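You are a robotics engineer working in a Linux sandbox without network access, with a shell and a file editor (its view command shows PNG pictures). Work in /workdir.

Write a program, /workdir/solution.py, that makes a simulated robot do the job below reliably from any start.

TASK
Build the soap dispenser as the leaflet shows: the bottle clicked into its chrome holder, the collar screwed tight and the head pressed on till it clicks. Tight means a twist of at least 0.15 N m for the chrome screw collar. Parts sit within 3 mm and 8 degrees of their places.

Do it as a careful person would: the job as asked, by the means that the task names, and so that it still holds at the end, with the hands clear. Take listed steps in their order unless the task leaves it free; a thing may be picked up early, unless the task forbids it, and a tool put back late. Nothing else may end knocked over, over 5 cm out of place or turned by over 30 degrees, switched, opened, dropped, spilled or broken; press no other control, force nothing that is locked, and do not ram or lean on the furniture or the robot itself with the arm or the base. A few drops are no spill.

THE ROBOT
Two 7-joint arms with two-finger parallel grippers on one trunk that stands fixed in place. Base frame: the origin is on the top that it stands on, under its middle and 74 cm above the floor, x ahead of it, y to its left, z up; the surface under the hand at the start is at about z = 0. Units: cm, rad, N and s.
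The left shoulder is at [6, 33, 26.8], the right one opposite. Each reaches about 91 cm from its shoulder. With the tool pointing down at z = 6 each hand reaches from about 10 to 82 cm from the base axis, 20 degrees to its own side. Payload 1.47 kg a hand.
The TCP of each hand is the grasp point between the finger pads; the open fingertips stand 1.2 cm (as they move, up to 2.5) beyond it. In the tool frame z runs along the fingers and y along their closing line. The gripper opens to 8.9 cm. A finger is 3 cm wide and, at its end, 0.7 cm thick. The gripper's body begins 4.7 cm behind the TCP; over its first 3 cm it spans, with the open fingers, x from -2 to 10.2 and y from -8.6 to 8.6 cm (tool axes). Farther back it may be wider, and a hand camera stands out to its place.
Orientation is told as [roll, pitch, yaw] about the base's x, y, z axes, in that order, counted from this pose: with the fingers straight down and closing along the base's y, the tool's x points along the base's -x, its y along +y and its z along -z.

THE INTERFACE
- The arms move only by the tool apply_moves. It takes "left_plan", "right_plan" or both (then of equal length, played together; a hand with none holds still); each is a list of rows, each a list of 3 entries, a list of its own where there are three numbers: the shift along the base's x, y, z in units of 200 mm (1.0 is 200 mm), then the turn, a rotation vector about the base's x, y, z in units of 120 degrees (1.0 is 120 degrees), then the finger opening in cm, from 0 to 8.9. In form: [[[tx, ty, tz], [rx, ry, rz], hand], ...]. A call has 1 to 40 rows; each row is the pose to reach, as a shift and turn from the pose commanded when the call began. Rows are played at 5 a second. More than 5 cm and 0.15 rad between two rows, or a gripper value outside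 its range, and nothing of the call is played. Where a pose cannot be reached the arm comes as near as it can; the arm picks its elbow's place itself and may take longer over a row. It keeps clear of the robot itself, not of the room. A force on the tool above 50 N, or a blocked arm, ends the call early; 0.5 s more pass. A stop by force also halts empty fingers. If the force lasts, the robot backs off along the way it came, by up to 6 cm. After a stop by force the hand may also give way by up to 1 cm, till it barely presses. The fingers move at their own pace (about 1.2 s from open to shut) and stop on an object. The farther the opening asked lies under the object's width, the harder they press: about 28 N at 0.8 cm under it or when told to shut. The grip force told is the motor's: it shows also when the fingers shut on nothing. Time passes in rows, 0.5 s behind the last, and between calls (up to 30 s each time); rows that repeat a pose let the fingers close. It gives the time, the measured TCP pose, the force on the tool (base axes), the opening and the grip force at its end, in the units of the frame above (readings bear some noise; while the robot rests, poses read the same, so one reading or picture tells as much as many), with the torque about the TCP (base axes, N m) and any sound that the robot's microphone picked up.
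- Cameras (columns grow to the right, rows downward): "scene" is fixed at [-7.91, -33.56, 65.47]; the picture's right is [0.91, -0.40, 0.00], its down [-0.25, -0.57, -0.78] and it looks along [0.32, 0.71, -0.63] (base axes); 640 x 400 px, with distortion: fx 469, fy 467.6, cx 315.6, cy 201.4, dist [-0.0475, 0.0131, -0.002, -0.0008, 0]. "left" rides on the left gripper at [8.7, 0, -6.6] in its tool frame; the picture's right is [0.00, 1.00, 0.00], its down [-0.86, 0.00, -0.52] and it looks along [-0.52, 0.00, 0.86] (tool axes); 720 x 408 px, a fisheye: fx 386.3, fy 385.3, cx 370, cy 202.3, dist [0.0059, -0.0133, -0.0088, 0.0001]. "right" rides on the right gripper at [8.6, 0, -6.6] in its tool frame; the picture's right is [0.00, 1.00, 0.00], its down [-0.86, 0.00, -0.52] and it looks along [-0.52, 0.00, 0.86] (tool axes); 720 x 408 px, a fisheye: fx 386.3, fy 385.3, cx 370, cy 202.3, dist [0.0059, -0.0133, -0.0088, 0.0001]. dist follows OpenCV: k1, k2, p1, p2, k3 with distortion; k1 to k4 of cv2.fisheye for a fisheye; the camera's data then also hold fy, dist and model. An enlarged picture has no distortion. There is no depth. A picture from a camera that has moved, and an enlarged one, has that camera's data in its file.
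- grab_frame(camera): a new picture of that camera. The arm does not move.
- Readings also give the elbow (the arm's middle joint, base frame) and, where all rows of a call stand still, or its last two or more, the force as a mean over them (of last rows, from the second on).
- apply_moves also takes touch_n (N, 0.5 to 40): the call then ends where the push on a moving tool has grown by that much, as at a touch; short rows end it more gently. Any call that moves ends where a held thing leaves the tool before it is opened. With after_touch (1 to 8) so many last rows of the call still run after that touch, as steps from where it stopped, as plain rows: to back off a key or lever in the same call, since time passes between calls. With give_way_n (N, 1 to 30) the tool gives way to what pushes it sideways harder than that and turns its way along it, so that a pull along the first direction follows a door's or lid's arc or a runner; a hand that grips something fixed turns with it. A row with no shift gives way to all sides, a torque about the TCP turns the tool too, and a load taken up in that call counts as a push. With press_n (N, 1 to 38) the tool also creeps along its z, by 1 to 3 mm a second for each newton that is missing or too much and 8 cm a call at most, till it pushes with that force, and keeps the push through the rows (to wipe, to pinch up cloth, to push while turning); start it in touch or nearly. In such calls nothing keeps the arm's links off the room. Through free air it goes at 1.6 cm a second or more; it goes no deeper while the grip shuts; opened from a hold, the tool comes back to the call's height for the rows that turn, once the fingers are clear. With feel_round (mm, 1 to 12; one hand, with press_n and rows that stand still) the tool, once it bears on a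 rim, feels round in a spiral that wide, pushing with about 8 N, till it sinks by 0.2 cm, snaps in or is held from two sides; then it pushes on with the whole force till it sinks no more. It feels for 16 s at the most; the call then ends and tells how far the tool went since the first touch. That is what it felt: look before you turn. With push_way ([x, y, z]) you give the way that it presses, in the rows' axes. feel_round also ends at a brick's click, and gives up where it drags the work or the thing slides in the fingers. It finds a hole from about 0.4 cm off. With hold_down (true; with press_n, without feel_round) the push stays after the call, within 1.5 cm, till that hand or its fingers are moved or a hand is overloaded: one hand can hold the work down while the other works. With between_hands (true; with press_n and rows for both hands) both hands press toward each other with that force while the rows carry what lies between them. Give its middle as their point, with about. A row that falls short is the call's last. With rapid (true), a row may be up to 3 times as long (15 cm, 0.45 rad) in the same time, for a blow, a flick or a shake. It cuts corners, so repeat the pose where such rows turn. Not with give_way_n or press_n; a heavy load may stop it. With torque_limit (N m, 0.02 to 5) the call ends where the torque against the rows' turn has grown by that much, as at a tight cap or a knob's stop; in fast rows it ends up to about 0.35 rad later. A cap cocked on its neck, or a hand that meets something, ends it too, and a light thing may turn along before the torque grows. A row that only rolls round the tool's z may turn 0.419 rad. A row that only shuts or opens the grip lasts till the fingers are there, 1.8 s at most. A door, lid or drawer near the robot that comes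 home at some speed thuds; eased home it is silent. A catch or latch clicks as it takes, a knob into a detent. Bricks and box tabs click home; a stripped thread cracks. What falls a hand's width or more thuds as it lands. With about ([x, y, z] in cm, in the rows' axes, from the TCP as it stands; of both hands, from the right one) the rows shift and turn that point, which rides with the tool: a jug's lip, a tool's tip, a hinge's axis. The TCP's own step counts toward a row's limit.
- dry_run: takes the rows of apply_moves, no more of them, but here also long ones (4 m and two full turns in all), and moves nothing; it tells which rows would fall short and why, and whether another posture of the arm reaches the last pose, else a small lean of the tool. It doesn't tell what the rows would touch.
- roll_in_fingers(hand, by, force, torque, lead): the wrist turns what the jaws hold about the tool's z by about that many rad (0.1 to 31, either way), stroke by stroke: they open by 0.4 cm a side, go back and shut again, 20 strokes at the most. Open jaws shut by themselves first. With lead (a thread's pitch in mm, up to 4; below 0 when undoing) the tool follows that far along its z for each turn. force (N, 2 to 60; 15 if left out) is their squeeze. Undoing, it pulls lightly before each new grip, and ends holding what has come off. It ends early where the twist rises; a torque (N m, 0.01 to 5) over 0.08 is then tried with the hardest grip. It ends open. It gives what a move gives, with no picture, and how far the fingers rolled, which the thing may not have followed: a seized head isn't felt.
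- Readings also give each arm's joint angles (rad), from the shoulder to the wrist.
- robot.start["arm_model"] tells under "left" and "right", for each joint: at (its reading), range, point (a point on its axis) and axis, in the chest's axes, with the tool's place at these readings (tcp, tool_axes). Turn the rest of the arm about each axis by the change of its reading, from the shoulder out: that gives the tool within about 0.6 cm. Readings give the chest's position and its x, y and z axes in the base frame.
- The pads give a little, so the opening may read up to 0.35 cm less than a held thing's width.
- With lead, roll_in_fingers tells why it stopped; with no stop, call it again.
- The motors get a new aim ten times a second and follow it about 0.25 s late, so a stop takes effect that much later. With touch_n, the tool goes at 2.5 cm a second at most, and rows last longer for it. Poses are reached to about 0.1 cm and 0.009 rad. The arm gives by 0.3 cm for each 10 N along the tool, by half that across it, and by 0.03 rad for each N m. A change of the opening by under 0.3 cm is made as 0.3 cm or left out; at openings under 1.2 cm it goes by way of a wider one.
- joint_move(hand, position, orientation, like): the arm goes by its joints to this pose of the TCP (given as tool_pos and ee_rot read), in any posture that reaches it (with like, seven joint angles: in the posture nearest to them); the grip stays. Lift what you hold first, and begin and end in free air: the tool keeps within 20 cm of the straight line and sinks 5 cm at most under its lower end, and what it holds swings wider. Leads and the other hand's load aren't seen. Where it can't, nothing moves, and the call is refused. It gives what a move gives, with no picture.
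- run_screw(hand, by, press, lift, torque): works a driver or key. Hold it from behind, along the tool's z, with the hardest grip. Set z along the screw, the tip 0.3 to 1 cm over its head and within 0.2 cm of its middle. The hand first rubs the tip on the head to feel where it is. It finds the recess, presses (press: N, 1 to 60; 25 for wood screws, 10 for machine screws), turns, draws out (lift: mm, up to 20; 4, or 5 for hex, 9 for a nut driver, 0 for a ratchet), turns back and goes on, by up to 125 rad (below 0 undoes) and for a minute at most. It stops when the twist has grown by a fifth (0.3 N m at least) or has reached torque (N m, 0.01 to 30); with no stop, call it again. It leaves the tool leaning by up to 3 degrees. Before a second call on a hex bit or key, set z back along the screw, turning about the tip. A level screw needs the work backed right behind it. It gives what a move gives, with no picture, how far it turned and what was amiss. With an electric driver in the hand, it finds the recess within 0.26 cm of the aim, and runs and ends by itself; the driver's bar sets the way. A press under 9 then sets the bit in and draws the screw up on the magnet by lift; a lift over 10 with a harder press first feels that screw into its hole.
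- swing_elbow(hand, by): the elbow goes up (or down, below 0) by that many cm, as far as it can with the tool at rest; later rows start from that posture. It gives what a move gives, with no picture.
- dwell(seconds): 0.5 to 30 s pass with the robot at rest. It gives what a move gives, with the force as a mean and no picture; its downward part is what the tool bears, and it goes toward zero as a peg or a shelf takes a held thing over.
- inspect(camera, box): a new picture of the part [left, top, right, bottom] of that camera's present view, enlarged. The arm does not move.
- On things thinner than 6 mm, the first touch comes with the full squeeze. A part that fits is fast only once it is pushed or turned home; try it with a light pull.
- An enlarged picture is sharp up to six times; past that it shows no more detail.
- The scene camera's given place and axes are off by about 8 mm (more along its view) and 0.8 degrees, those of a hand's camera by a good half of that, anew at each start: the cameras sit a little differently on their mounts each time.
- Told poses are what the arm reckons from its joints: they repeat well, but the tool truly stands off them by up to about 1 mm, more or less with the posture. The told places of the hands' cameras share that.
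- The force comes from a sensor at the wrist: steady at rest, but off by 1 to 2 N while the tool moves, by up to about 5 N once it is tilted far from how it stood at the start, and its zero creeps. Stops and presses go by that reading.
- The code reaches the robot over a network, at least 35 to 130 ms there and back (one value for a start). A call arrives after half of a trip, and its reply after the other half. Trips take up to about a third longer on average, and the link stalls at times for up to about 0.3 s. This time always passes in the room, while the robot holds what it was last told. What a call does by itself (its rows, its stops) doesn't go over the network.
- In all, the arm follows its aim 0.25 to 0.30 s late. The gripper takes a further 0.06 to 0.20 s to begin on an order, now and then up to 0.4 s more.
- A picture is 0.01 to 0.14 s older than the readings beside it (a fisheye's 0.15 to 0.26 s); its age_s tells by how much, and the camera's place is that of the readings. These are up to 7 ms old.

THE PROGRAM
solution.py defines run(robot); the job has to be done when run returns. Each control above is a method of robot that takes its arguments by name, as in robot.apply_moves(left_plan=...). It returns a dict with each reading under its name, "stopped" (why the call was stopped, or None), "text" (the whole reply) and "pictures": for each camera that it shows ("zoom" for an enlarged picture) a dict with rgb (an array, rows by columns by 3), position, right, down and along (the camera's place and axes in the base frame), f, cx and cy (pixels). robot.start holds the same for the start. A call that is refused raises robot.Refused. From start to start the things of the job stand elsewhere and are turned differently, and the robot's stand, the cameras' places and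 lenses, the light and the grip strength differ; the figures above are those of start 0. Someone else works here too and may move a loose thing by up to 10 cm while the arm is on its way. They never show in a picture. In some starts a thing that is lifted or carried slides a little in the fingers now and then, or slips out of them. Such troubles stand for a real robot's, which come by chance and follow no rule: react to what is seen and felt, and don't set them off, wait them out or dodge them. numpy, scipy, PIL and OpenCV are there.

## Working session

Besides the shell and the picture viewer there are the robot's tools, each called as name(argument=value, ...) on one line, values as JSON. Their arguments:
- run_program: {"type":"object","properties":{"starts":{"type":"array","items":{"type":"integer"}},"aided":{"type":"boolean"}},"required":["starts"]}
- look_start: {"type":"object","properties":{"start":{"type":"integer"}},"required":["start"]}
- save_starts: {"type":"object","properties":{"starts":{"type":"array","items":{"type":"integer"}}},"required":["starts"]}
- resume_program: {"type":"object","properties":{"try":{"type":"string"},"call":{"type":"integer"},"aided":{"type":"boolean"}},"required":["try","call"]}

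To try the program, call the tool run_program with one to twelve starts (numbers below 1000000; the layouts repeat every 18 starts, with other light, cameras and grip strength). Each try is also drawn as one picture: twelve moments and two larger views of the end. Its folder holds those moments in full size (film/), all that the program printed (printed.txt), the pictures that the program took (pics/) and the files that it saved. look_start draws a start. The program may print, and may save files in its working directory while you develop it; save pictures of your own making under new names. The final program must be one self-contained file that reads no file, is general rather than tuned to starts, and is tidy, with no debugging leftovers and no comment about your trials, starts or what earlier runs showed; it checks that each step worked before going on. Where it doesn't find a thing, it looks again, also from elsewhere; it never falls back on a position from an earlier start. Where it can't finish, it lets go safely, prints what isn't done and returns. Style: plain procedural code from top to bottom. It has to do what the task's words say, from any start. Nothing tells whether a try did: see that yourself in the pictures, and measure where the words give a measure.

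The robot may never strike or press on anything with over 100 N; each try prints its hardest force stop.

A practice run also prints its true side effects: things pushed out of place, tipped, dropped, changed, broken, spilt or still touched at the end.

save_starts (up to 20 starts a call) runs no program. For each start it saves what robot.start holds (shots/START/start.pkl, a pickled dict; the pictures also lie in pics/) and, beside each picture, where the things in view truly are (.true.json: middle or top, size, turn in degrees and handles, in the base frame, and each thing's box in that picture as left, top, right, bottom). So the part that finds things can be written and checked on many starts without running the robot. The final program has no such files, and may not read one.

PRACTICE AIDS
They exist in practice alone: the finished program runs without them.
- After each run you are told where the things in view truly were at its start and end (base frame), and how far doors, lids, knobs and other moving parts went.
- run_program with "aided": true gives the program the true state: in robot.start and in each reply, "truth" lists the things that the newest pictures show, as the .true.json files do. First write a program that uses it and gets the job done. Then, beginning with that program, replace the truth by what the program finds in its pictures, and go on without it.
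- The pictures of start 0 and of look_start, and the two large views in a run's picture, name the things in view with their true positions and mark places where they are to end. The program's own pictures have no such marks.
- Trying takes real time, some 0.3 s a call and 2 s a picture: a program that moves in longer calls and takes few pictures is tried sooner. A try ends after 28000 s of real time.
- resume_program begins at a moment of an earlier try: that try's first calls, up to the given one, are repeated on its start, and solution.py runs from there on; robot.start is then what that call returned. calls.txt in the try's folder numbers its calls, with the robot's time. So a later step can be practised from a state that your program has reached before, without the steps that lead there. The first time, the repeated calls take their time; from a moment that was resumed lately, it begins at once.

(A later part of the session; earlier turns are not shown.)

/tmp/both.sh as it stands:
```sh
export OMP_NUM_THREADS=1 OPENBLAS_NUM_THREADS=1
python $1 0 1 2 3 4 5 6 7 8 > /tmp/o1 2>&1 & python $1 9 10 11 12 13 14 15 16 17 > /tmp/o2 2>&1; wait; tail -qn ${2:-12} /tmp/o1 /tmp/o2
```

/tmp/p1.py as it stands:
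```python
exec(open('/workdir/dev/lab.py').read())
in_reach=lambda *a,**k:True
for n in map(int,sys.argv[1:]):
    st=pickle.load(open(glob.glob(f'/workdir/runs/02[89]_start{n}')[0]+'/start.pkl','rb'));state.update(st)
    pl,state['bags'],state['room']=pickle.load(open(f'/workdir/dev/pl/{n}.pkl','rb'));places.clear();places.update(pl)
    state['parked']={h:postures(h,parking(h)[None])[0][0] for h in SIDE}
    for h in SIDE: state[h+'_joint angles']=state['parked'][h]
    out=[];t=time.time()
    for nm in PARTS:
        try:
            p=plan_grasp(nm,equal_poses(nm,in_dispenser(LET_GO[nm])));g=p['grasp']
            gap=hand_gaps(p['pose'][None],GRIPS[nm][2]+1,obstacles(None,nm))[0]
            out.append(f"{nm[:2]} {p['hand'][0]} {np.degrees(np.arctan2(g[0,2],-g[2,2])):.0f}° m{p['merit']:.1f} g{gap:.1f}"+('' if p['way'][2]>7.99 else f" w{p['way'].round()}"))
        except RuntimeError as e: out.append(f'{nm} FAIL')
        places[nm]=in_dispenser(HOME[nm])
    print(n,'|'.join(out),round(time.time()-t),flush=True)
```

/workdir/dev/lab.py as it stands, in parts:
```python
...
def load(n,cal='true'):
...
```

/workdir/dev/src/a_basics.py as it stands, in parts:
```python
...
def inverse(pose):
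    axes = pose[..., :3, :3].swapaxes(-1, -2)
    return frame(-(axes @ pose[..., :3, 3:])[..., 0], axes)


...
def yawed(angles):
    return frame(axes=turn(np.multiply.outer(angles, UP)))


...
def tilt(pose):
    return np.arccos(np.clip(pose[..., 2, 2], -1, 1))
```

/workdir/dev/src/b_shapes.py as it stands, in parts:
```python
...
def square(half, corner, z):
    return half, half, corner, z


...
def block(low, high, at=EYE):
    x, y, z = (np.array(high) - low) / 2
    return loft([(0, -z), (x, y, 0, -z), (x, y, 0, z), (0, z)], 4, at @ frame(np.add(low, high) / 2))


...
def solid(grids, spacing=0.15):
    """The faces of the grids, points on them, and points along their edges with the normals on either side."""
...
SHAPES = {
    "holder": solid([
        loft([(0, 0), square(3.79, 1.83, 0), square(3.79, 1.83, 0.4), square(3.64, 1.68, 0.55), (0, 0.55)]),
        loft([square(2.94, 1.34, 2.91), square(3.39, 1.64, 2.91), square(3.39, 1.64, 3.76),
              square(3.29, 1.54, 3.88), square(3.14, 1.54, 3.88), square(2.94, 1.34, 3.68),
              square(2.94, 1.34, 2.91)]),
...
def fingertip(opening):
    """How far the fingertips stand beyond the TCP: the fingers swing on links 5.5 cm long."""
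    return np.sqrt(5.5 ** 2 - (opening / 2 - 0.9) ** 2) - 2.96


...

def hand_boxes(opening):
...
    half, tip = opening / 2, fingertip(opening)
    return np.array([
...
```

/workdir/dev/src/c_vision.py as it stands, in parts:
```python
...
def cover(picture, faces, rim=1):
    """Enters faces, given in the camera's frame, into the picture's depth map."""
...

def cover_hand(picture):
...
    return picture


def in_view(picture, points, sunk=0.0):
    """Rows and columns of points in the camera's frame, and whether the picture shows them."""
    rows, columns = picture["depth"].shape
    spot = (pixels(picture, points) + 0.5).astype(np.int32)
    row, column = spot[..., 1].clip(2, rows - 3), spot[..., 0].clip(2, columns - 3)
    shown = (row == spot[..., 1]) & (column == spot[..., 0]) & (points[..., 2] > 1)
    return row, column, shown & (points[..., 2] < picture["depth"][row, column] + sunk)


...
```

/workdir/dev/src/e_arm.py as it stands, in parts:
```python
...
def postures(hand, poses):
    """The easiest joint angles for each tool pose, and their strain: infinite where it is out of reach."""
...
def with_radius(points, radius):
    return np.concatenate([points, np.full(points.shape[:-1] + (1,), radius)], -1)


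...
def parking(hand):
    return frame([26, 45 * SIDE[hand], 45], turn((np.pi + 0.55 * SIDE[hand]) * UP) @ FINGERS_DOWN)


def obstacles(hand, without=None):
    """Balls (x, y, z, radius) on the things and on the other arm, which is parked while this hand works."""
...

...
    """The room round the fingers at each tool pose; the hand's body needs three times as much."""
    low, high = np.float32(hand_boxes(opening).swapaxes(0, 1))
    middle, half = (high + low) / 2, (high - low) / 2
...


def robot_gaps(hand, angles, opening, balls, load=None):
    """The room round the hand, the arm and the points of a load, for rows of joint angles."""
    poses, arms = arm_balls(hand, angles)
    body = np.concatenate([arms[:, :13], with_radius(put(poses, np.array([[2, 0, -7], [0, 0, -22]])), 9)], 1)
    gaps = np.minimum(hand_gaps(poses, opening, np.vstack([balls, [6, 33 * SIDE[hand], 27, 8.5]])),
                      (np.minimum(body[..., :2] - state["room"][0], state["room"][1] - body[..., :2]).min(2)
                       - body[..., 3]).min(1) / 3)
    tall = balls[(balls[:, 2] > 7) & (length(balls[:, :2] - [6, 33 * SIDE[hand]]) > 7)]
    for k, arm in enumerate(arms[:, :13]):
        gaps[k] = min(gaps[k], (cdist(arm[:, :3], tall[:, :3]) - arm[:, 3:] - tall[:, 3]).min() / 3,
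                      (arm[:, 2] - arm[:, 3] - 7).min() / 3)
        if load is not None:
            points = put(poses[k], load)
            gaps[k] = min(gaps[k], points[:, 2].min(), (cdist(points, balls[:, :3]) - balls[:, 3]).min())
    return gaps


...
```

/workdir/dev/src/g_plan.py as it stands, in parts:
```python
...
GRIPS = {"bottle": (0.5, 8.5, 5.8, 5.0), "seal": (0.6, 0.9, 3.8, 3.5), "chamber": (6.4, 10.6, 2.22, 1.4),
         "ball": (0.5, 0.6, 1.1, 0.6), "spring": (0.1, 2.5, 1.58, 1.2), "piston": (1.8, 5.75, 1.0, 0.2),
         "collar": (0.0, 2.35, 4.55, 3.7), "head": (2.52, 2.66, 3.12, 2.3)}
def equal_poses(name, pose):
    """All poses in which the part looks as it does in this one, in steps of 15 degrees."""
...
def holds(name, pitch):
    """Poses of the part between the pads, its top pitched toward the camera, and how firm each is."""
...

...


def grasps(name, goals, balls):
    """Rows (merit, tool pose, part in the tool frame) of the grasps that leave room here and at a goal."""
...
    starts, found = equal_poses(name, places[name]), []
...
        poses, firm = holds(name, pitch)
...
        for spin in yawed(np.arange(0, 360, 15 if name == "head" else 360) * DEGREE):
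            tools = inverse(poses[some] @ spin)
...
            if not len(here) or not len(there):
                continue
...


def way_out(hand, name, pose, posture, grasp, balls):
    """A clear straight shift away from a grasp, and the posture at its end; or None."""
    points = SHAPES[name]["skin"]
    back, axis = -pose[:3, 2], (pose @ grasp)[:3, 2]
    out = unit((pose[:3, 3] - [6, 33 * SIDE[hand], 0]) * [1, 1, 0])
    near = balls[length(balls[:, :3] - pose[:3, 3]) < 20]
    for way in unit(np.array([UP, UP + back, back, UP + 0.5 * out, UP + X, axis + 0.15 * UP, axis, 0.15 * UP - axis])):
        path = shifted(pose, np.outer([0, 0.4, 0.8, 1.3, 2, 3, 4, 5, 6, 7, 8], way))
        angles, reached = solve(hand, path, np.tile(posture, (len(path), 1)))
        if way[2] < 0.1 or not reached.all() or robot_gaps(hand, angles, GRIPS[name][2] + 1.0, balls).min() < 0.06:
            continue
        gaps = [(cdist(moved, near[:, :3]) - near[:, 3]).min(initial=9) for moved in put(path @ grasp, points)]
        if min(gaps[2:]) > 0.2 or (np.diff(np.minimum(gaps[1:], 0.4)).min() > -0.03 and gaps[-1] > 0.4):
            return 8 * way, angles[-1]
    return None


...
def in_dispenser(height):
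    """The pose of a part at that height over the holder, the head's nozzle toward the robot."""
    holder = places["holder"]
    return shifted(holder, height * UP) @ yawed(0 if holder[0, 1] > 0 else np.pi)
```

```bash
cd /workdir; python - <<'E'
s=open('dev/src/b_shapes.py').read()
a=s.index('def hand_boxes')
s=s[:a]+'''def hand_boxes(opening):
    """Low and high corners of boxes round the half of a hand with y > 0: three for the finger, then the body."""
    half, tip = opening / 2, fingertip(opening)
    return np.array([
        [[-1.5, half, tip - 4], [1.5, half + 0.73, tip]],
        [[-1.0, half, tip - 4], [1.0, half + 1.25, tip - 0.9]],
        [[-1.6, half, tip - 5.5], [1.6, half + 2.8, tip - 4]],
        [[-1.6, min(half, 1.5), -9], [1.6, 5.4 + 0.36 * opening, min(tip - 5.5, -3.9)]],
        [[-2.7, 0, -9], [2.7, 5.1, -4.7]],
        [[-3.8, 0, -28.5], [3.8, 5.1, -9]],
        [[-5.6, 0, -12.8], [8, 1.7, -8]],
        [[7.3, 0, -10], [11, 2.1, -6.4]]])


'''
open('dev/src/b_shapes.py','w').write(s)
s=open('dev/src/c_vision.py').read()
a=s.index('def cover_hand');b=s.index('def in_view')
s=s[:a]+'''def cover_hand(picture):
    faces = solid([block(low, high) for low, high in hand_boxes(picture["opening"])[:5]], 2)["faces"]
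    cover(picture, put(inverse(mounts[picture["hand"]]), np.vstack([faces, faces * [1, -1, 1]])), 9)
    return picture


'''+s[b:]
open('dev/src/c_vision.py','w').write(s)
s=open('dev/src/e_arm.py').read()
a=s.index('def hand_gaps');b=s.index('def robot_gaps')
s=s[:a]+'''def hand_gaps(poses, opening, balls, floor=0.0):
    """The room round the fingers at each tool pose; the hand's body needs three times as much."""
    low, high = np.float32(hand_boxes(opening).swapaxes(0, 1))
    middle, half = (high + low) / 2, (high - low) / 2
    heights = np.minimum(put(poses, middle), put(poses, middle * [1, -1, 1]))[..., 2]
    gaps = heights - abs(poses[:, 2, :3]) @ half.T - floor
    centres, radii = np.float32(balls[:, :3].T), np.float32(balls[:, 3])
    for gap, back in zip(gaps, np.float32(inverse(poses))):
        if gap.min() > 0:
            points = back[:3, :3] @ centres + back[:3, 3:]
            points[1] = abs(points[1])
            near = (abs(points - np.float32([[2.7], [0], [-13]])) - radii < np.float32([[13], [11], [18]])).all(0)
            outside = (abs(points[:, near] - middle[..., None]) - half[..., None]).clip(0)
            gap[:] = np.minimum(gap, (np.sqrt(np.square(outside).sum(1)) - radii[near]).min(1, initial=9))
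    return np.minimum(gaps[:, :3].min(1), gaps[:, 3:].min(1) / 3)


'''+s[b:]
open('dev/src/e_arm.py','w').write(s)
s=open('dev/src/g_plan.py').read()
a=s.index('def grasps');b=s.index('def way_out')
s=s[:a]+'''def lean(poses):
    """How far the fingers point away from straight down."""
    return np.pi - tilt(poses)


def grasps(name, goals, balls):
    """Rows (merit, tool pose, part in the tool frame) of the grasps that leave room here and at a goal."""
    width, own = GRIPS[name][2], with_radius(SHAPES[name]["skin"], 0)
    starts, found = equal_poses(name, places[name]), []
    round_start, round_goals = (balls[cdist(balls[:, :3], ends[:, :3, 3]).min(1) < 25] for ends in (starts, goals))
    for pitch in np.arange(-90, 91, 10) * DEGREE:
        poses, firm = holds(name, pitch)
        some = np.unique(np.geomspace(1, len(poses), 100).astype(int) - 1)
        for spin in yawed(np.arange(0, 360, 15 if name == "head" else 360) * DEGREE):
            tools = inverse(poses[some] @ spin)
            here, there = (ends[(lean(ends @ tools[0]) < 1.3) & (abs((ends @ tools[0])[:, 2, 1]) < 0.55)]
                           for ends in (starts, goals))
            if not len(here) or not len(there):
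                continue
            wider = own[abs(put(spin, own[:, :3])[:, 1]) > width / 2 + 0.05]
            room = np.min([hand_gaps(tools, width, wider, -99), 2 * hand_gaps(tools, width + 1, own, -99),
                           np.max([hand_gaps(goal @ tools, width + 1.2, round_goals) for goal in there[::12]], 0)], 0)
            merit = firm[some] + room.clip(0, 0.35) - 0.4 * lean(there @ tools[0]).min() ** 2
            tools, merit = tools[room > 0.15], merit[room > 0.15]
            for start in here if len(tools) else ():
                over_table = np.argsort(-merit - 1.5 * hand_gaps(start @ tools, width, own[:0]).clip(-1, 0.35))[:30:3]
                gaps = hand_gaps(start @ tools[over_table], width + 1.0, round_start)
                worth = merit[over_table] + 1.5 * gaps.clip(0, 0.35) + 0.1 * gaps.clip(0, 1.5) - 9 * (gaps < 0.08)
                best = tools[over_table[worth.argmax()]]
                found.append((worth.max() - 0.4 * lean(start @ best) ** 2, start @ best, inverse(best)))
    return sorted((row for row in found if row[0] > -3), key=lambda row: -row[0])[:400]


'''+s[b:]
open('dev/src/g_plan.py','w').write(s)
E
bash /tmp/both.sh /tmp/p1.py
```

```text
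0 bo l 60° m1.2 g0.3|se l 0° m1.5 g0.5|chamber FAIL|ba r 0° m1.3 g0.3|spring FAIL|pi l 0° m1.9 g1.3|co l 0° m1.5 g0.5|he l -10° m1.8 g1.1 29
1 bo l -50° m1.4 g1.0|se l 0° m1.7 g0.5|chamber FAIL|ba l 0° m1.4 g0.4|spring FAIL|pi l -10° m1.9 g1.3|co l 0° m1.6 g0.5|he l 0° m1.9 g1.3 29
2 bottle FAIL|se l 0° m1.6 g0.5|chamber FAIL|ba l 0° m1.4 g0.4|spring FAIL|pi l 0° m1.9 g1.5|co r 20° m1.3 g0.4|he l -10° m1.8 g0.8 29
3 bo r -50° m1.4 g0.9|se r 0° m1.7 g0.5|chamber FAIL|ba r -30° m1.0 g0.4|spring FAIL|pi r -10° m1.8 g1.1|co r 0° m1.6 g0.5|he r 0° m1.9 g1.4 29
4 bottle FAIL|se r 0° m1.7 g0.5|chamber FAIL|ba r -30° m1.0 g0.4|spring FAIL|pi r -10° m1.9 g1.5|co l 0° m1.5 g0.5|he r 0° m1.9 g1.2 29
5 bo r 70° m1.1 g0.4|se l 0° m1.7 g0.5|chamber FAIL|ba l 0° m1.5 g0.4|spring FAIL|pi l 0° m1.9 g1.5|co r 0° m1.5 g0.5|he r -30° m1.5 g1.1 27
6 bo r -50° m1.4 g1.3|se r 0° m1.7 g0.5|chamber FAIL|ba l 0° m1.4 g0.5|spring FAIL|pi r -10° m1.9 g1.5|co r 0° m1.6 g0.5|he r -30° m1.6 g0.4 29
7 bo r 70° m1.1 g1.2|se l 0° m1.7 g0.5|chamber FAIL|ba l 0° m1.4 g0.3|spring FAIL|pi l 0° m1.9 g1.2|co r 0° m1.5 g0.5|he l -10° m1.9 g1.1 28
8 bo l -50° m1.4 g1.5|se l 0° m1.7 g0.5|chamber FAIL|ba l 0° m1.5 g0.3|spring FAIL|pi l 0° m2.0 g1.5|co l 0° m1.6 g0.5|he l 0° m1.9 g1.4 26
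9 bo l -60° m1.3 g0.8|se l 0° m1.6 g0.5|chamber FAIL|ba l 0° m1.4 g0.4|spring FAIL|pi l 0° m1.9 g1.5|co l 0° m1.6 g0.5|he r -10° m1.7 g0.8 27
10 bo r -50° m1.4 g1.0|se r 0° m1.7 g0.5|chamber FAIL|ba r 0° m1.4 g0.4|spring FAIL|pi r -10° m2.0 g1.5|co r 0° m1.6 g0.5|he r 0° m1.9 g1.2 25
11 bottle FAIL|se r 0° m1.7 g0.5|chamber FAIL|ba l 0° m1.4 g0.4|spring FAIL|pi r -10° m1.9 g1.5|co r 0° m1.6 g0.5|he l -10° m1.6 g0.4 28
12 bo r 60° m1.3 g1.0|se r 0° m1.7 g0.5|chamber FAIL|ba l 0° m1.4 g0.4|spring FAIL|pi l 0° m1.9 g1.3|co r 0° m1.6 g0.5|he l 0° m1.7 g0.4 28
13 bo r -50° m1.4 g1.3|se r 0° m1.7 g0.5|chamber FAIL|ba r 0° m1.4 g0.4|spring FAIL|pi r -10° m2.0 g1.5|co r 0° m1.6 g0.5|he l 0° m1.8 g0.9 28
14 bo l -50° m1.4 g1.5|se l 0° m1.6 g0.5|chamber FAIL|ba l 0° m1.5 g0.5|spring FAIL|pi l -10° m1.9 g1.5|co l -10° m1.5 g0.4|he l 0° m2.0 g1.4 27
15 bo r -50° m1.4 g1.5|se r 0° m1.7 g0.5|chamber FAIL|ba r 0° m1.4 g0.5|spring FAIL|pi r -10° m1.9 g1.5|co r 0° m1.6 g0.5|he r 0° m2.0 g1.4 26
16 bottle FAIL|se l -10° m1.4 g0.2|chamber FAIL|ba l 0° m1.5 g0.4|spring FAIL|pi l 0° m2.0 g1.5|co l -10° m1.5 g0.4|he l -30° m1.2 g0.1 w[3. 3. 7.] 28
17 bo l -50° m1.3 g0.9 w[1. 5. 6.]|seal FAIL|chamber FAIL|ba l 0° m1.5 g0.5|spring FAIL|pi l 0° m2.0 g1.3|co r 0° m1.5 g0.5|he l 0° m2.0 g1.4 26
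```

```bash
cd /workdir; cat >> dev/lab.py <<'E'
def scene(n,upto=None):
    st=pickle.load(open(glob.glob(f'/workdir/runs/02[89]_start{n}')[0]+'/start.pkl','rb'));state.update(st)
    pl,state['bags'],state['room']=pickle.load(open(f'/workdir/dev/pl/{n}.pkl','rb'));places.clear();places.update(pl)
    state['parked']={h:postures(h,parking(h)[None])[0][0] for h in SIDE}
    for h in SIDE: state[h+'_joint angles']=state['parked'][h]
    for nm in PARTS[:PARTS.index(upto)] if upto else (): places[nm]=in_dispenser(HOME[nm])
E
cat > /tmp/v.py <<'E'
exec(open('/workdir/dev/lab.py').read())
for name,pitches in (('spring',(0,30,50)),('chamber',(-70,-60,-50,-40,40,50,60,70))):
    scene(13,name);balls=obstacles(None,name);width, own = GRIPS[name][2], with_radius(SHAPES[name]["skin"], 0)
    for p in pitches:
        poses,firm=holds(name,p*DEGREE);tools=inverse(poses);wider = own[abs(own[:,1]) > width / 2 + 0.05]
        st=equal_poses(name,places[name])
        g=np.array([hand_gaps(tools, width, wider, -99),2*hand_gaps(tools, width + 1, own, -99),hand_gaps(in_dispenser(LET_GO[name])@tools,width+1.2,balls),np.maximum(*[hand_gaps(s@tools,width+1,own[:0]) for s in st[::12]])])
        k=np.argmax(g.min(0));print(name,p,len(poses),(g>.15).sum(1),(g.min(0)>.15).sum(),g[:,k],firm[k].round(2))
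E
python /tmp/v.py
```

```text
spring 0 298 [298 298  18  89] 18 [3.    1.028 0.261 0.963] 0.52
spring 30 295 [295 295   1  32] 1 [3.    1.028 0.186 0.876] 0.51
spring 50 293 [293 293   1  30] 1 [3.    1.028 0.176 0.874] 0.53
chamber -70 473 [217 253 292 123] 20 [0.439 1.017 0.454 0.685] 0.65
chamber -60 466 [157 209 281  84] 4 [0.357 0.928 0.347 0.692] 0.44
chamber -50 425 [ 91 152 246  62] 1 [0.234 0.755 0.219 0.536] 0.48
chamber -40 425 [ 50  98 251  56] 0 [0.332 0.889 0.101 0.468] 0.44
chamber 40 425 [ 50  98 251  16] 0 [0.332 0.889 0.101 0.165] 0.44
chamber 50 425 [ 91 152 246  62] 1 [0.234 0.755 0.219 0.536] 0.48
chamber 60 466 [157 209 281  84] 4 [0.357 0.928 0.347 0.692] 0.44
chamber 70 473 [217 253 292 123] 20 [0.439 1.017 0.454 0.685] 0.65
```

```bash
cd /workdir/dev/src && wc -l *.py && cat a_basics.py b_shapes.py
```

```text
   89 a_basics.py
  140 b_shapes.py
  208 c_vision.py
  113 d_search.py
  254 e_arm.py
  100 f_scene.py
  141 g_plan.py
 1045 total
"""Builds the soap dispenser: bottle, seal, chamber, ball, spring, piston, collar, head.

The parts are found by fitting the edges of their shapes to pictures of the hand cameras.
Grasps are chosen with a model of the arms and of everything that was seen on the table.
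Lengths are in cm, angles in rad, forces in N. A pose is a 4 x 4 matrix.
"""
import re

import cv2
import numpy as np
from scipy.ndimage import distance_transform_edt
from scipy.sparse.csgraph import dijkstra
from scipy.spatial import cKDTree
from scipy.spatial.distance import cdist
from scipy.spatial.transform import Rotation

EYE = np.eye(4)
X, Y, UP = np.eye(3)
STILL = np.zeros(3)
FINGERS_DOWN = np.diag([-1.0, 1.0, -1.0])
SIDE = {"left": 1, "right": -1}
DEGREE = np.pi / 180

state = {}      # the robot, its latest readings and what it has heard
mounts = {}     # hand -> pose of its camera in the tool frame
places = {}     # thing -> its pose as last seen
openings = {}   # hand -> the opening last asked of it
held = {}       # hand, name and pose in the tool frame of the part being carried
taken = set()   # parts that have been lifted from where they lay at first
built = []      # parts that are in the dispenser
refuted = []    # (part, spot) where a closer look did not show the part
random = np.random.default_rng(0)


# ---------------------------------------------------------------- poses

def turn(vector):
    return Rotation.from_rotvec(vector).as_matrix()


def turn_vector(matrix):
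    return Rotation.from_matrix(matrix).as_rotvec()


def length(v):
    return np.linalg.norm(v, axis=-1)


def unit(v):
    return v / (length(v)[..., None] + 1e-12)


def frame(position=(0, 0, 0), axes=EYE[:3, :3]):
    """A pose, or an array of poses."""
    position, axes = np.asarray(position, float), np.asarray(axes)
    pose = np.zeros(np.broadcast_shapes(position.shape[:-1], axes.shape[:-2]) + (4, 4))
    pose[..., :3, :3], pose[..., :3, 3], pose[..., 3, 3] = axes, position, 1
    return pose


def inverse(pose):
    axes = pose[..., :3, :3].swapaxes(-1, -2)
    return frame(-(axes @ pose[..., :3, 3:])[..., 0], axes)


def put(pose, points):
    return points @ pose[..., :3, :3].swapaxes(-1, -2) + pose[..., None, :3, 3]


def shifted(pose, by):
    return frame(by) @ pose


def yawed(angles):
    return frame(axes=turn(np.multiply.outer(angles, UP)))


def nudged(pose, change, height=0.0):
    """The pose, shifted by change[:3] and turned by change[3:] about a point of its own z axis."""
    pivot = frame(height * UP)
    moved = pose @ pivot
    moved = frame(moved[..., :3, 3] + change[..., :3], turn(change[..., 3:6]) @ moved[..., :3, :3])
    return moved @ inverse(pivot)


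def tilt(pose):
    return np.arccos(np.clip(pose[..., 2, 2], -1, 1))


# ---------------------------------------------------------------- shapes

def loft(levels, sides=32, at=EYE):
    """A grid of surface points through levels (radius, z) or (half x, half y, corner radius, z)."""
    angle = (np.arange(sides) + 0.5) * 2 * np.pi / sides
    c, s = np.cos(angle), np.sin(angle)
    rings = []
    for level in levels:
        x, y, r, z = level if len(level) == 4 else (level[0], level[0], *level)
        rings.append(np.c_[np.sign(c) * (x - r) + r * c, np.sign(s) * (y - r) + r * s, 0 * c + z])
    return put(at, np.array(rings))


def square(half, corner, z):
    return half, half, corner, z


def post(x, y, radius, low, high):
    return loft([(0, low), (radius, low), (radius, high), (0, high)], 16, frame([x, y, 0]))


def block(low, high, at=EYE):
    x, y, z = (np.array(high) - low) / 2
    return loft([(0, -z), (x, y, 0, -z), (x, y, 0, z), (0, z)], 4, at @ frame(np.add(low, high) / 2))


def wedge(half, depth, height):
    """A wedge that rises along y from its edge on the x axis."""
    side = np.array([[0, 0, 0], [0, depth, 0], [0, depth, height]])
    middle = 0 * side + side.mean(0)
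    return np.array([middle - half * X, side - half * X, side + half * X, middle + half * X])


def wire(path, radius, across):
    """A grid of surface points round a path that never runs along the direction 'across'."""
    path = np.array(path, float)
    z = unit(np.gradient(path, axis=0))
    y = unit(np.cross(z, across))
    rings = loft([(radius, 0)], 14, frame(path, np.stack([np.cross(y, z), y, z], -1)))
    return np.concatenate([0 * rings[:1] + path[0], rings, 0 * rings[:1] + path[-1]])


def spaced(points, spacing):
    """The indices of one point to each cube of that width."""
    return np.unique((points / spacing).round(), axis=0, return_index=True)[1]


def skin(faces, spacing):
    points = []
    for a, b, c, d, _ in faces:
        across, along = (2 + int(1.5 * length(side) / spacing) for side in (b - a, d - a))
        points.extend(np.linspace(np.linspace(a, b, across), np.linspace(d, c, across), along))
    points = np.vstack(points)
    return points[spaced(points, spacing)]


def solid(grids, spacing=0.15):
    """The faces of the grids, points on them, and points along their edges with the normals on either side."""
    faces, edges = [], []
    for grid in grids:
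        beside = np.roll(grid, -1, 1)
        corners = [grid[:-1], beside[:-1], beside[1:], grid[1:]]
        normal = unit(np.cross(corners[2] - corners[0], corners[3] - corners[1]))
        faces.append(np.stack(corners + [normal], 2).reshape(-1, 5, 3))
        for end, axis in ((corners[1], 0), (corners[3], 1)):
            edges.append(np.stack([corners[0], end, normal, np.roll(normal, 1, axis)], 2).reshape(-1, 4, 3))
    faces, edges = np.vstack(faces), np.vstack(edges)
    count = np.ceil(length(edges[:, 1] - edges[:, 0]) / spacing - 0.02).astype(int)
    share = np.concatenate([(np.arange(n) + 0.5) / n for n in count[count > 0]])
    start, end, one, other = np.repeat(edges, count, 0).swapaxes(0, 1)
    points = start + share[:, None] * (end - start)
    return dict(faces=faces[:, :4], normals=faces[:, 4], points=points, tangents=unit(end - start),
                one=one, other=other, sharp=(one * other).sum(1) < 0.88,
                height=points[:, 2].max(), skin=skin(faces, 2 * spacing), sketches={})


CAMERA_MOUNT = frame([8.65, 0, -6.62], turn([-0.4252, -0.4252, 1.5277]))
SHAPES = {
    "holder": solid([
        loft([(0, 0), square(3.79, 1.83, 0), square(3.79, 1.83, 0.4), square(3.64, 1.68, 0.55), (0, 0.55)]),
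        loft([square(2.94, 1.34, 2.91), square(3.39, 1.64, 2.91), square(3.39, 1.64, 3.76),
              square(3.29, 1.54, 3.88), square(3.14, 1.54, 3.88), square(2.94, 1.34, 3.68),
              square(2.94, 1.34, 2.91)]),
        block([-5.8, -1.19, 0], [5.8, 1.19, 0.33]),
        post(4.89, 0, 0.48, 0, 0.62), post(-4.89, 0, 0.48, 0, 0.62),
        post(3.19, 0, 0.19, 0.2, 3.6), post(-3.19, 0, 0.19, 0.2, 3.6),
        post(0, 3.19, 0.19, 0.2, 3.6), post(0, -3.19, 0.19, 0.2, 3.6)], 0.25),
    "bottle": solid([loft([(0, 0), square(2.59, 1.05, 0), square(2.9, 1.35, 0.23), square(2.9, 1.35, 8.53),
                           (1.85, 9.65), (1.85, 11.4), (1.55, 11.4), (1.55, 9), (0, 9)])], 0.2),
    "seal": solid([loft([(1.155, 0), (1.39, 0), (1.48, 0.1), (1.48, 0.6), (1.9, 0.6), (1.9, 0.9),
                         (1.275, 0.9), (1.155, 0.77), (1.155, 0)])]),
    "chamber": solid([loft([(0, 0), (0.264, 0), (0.264, 5.69), (1.107, 6.33), (1.107, 10.69), (1.7, 10.69),
                            (1.7, 11), (1.0, 11), (0.848, 10.87), (0.848, 7), (0, 6.3)])]),
    "ball": solid([loft([(0.55 * np.sin(a), 0.55 - 0.55 * np.cos(a)) for a in np.linspace(0, np.pi, 17)])]),
    "spring": solid([loft([(0.62, 0.05), (0.78, 0.05), (0.78, 2.55), (0.62, 2.55), (0.62, 0.05)])]),
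    "piston": solid([loft([(0, 0), (0.38, 0), (0.5, 0.12), (0.5, 0.5), (0.8, 0.5), (0.8, 1.6), (0.72, 1.7),
                           (0.49, 1.7), (0.49, 5.78), (0.4, 5.78), (0.4, 6.67), (0.28, 6.8), (0, 6.8)])]),
    "collar": solid([loft([(2.0, 0), (2.275, 0), (2.275, 2.37), (2.125, 2.53), (0.86, 2.53), (0.86, 3.32),
                           (0.8, 3.4), (0.545, 3.4), (0.545, 2.25), (2.0, 2.25), (2.0, 0)])]),
    "head": solid([loft([(0, 0), (0.845, 0), (0.845, 2.52), (1.563, 2.52), (1.563, 2.65), (1.42, 2.8), (0, 2.8)]),
                   wire([(0, -0.5, 2.0), (0, -2.49, 1.83), (0, -3.77, 1.61), (0, -4.71, 1.07)], 0.25, X)]),
    "board": solid([block([-9.5, -4.5, 0], [9.5, 4.5, 0.78]),
                    loft([(1.5, 0.8), (1.5, 8.8), (1.2, 8.8), (1.2, 0.8), (1.5, 0.8)], 16, frame([6.4, 1.8, 0])),
                    post(-7.0, -2.4, 0.6, 0.7, 1.95), post(-4.2, 2.2, 1.1, 0.7, 2.0),
                    post(-1.0, -2.4, 0.55, 0.7, 1.4), post(1.2, 2.6, 0.4, 0.7, 1.3)], 0.25),
    "leaflet": solid([wedge(21.1, 19.3, 26.5)], 0.8),
    "stand": solid([post(0, 0, 5.2, 0, 9.5), block([-8, -2.7, 9.5], [8, 2.7, 12]), post(0, 0, 1.8, 12, 75),
                    post(6, 33, 6.7, 0, 1.3), post(6, 33, 5, 1, 22),
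                    post(6, -33, 6.7, 0, 1.3), post(6, -33, 5, 1, 22)], 0.5),
}


def fingertip(opening):
    """How far the fingertips stand beyond the TCP: the fingers swing on links 5.5 cm long."""
    return np.sqrt(5.5 ** 2 - (opening / 2 - 0.9) ** 2) - 2.96


def finger_shape(opening):
    grids = []
    for side in (-1, 1):
        at = frame([0, side * opening / 2, fingertip(opening) - 2], turn(-side * np.pi / 2 * X))
        grids.append(loft([(0, 0), (1.46, 1.87, 0.29, 0), (1.46, 1.87, 0.29, 0.205), (1.5, 2, 0.25, 0.205),
                           (1.5, 2, 0.25, 0.73), (0, 0.73)], 16, at))
    return solid(grids)


def hand_boxes(opening):
    """Low and high corners of boxes round the half of a hand with y > 0: three for the finger, then the body."""
    half, tip = opening / 2, fingertip(opening)
    return np.array([
        [[-1.5, half, tip - 4], [1.5, half + 0.73, tip]],
        [[-1.0, half, tip - 4], [1.0, half + 1.25, tip - 0.9]],
        [[-1.6, half, tip - 5.5], [1.6, half + 2.8, tip - 4]],
        [[-1.6, min(half, 1.5), -9], [1.6, 5.4 + 0.36 * opening, min(tip - 5.5, -3.9)]],
        [[-2.7, 0, -9], [2.7, 5.1, -4.7]],
        [[-3.8, 0, -28.5], [3.8, 5.1, -9]],
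        [[-5.6, 0, -12.8], [8, 1.7, -8]],
        [[7.3, 0, -10], [11, 2.1, -6.4]]])
```

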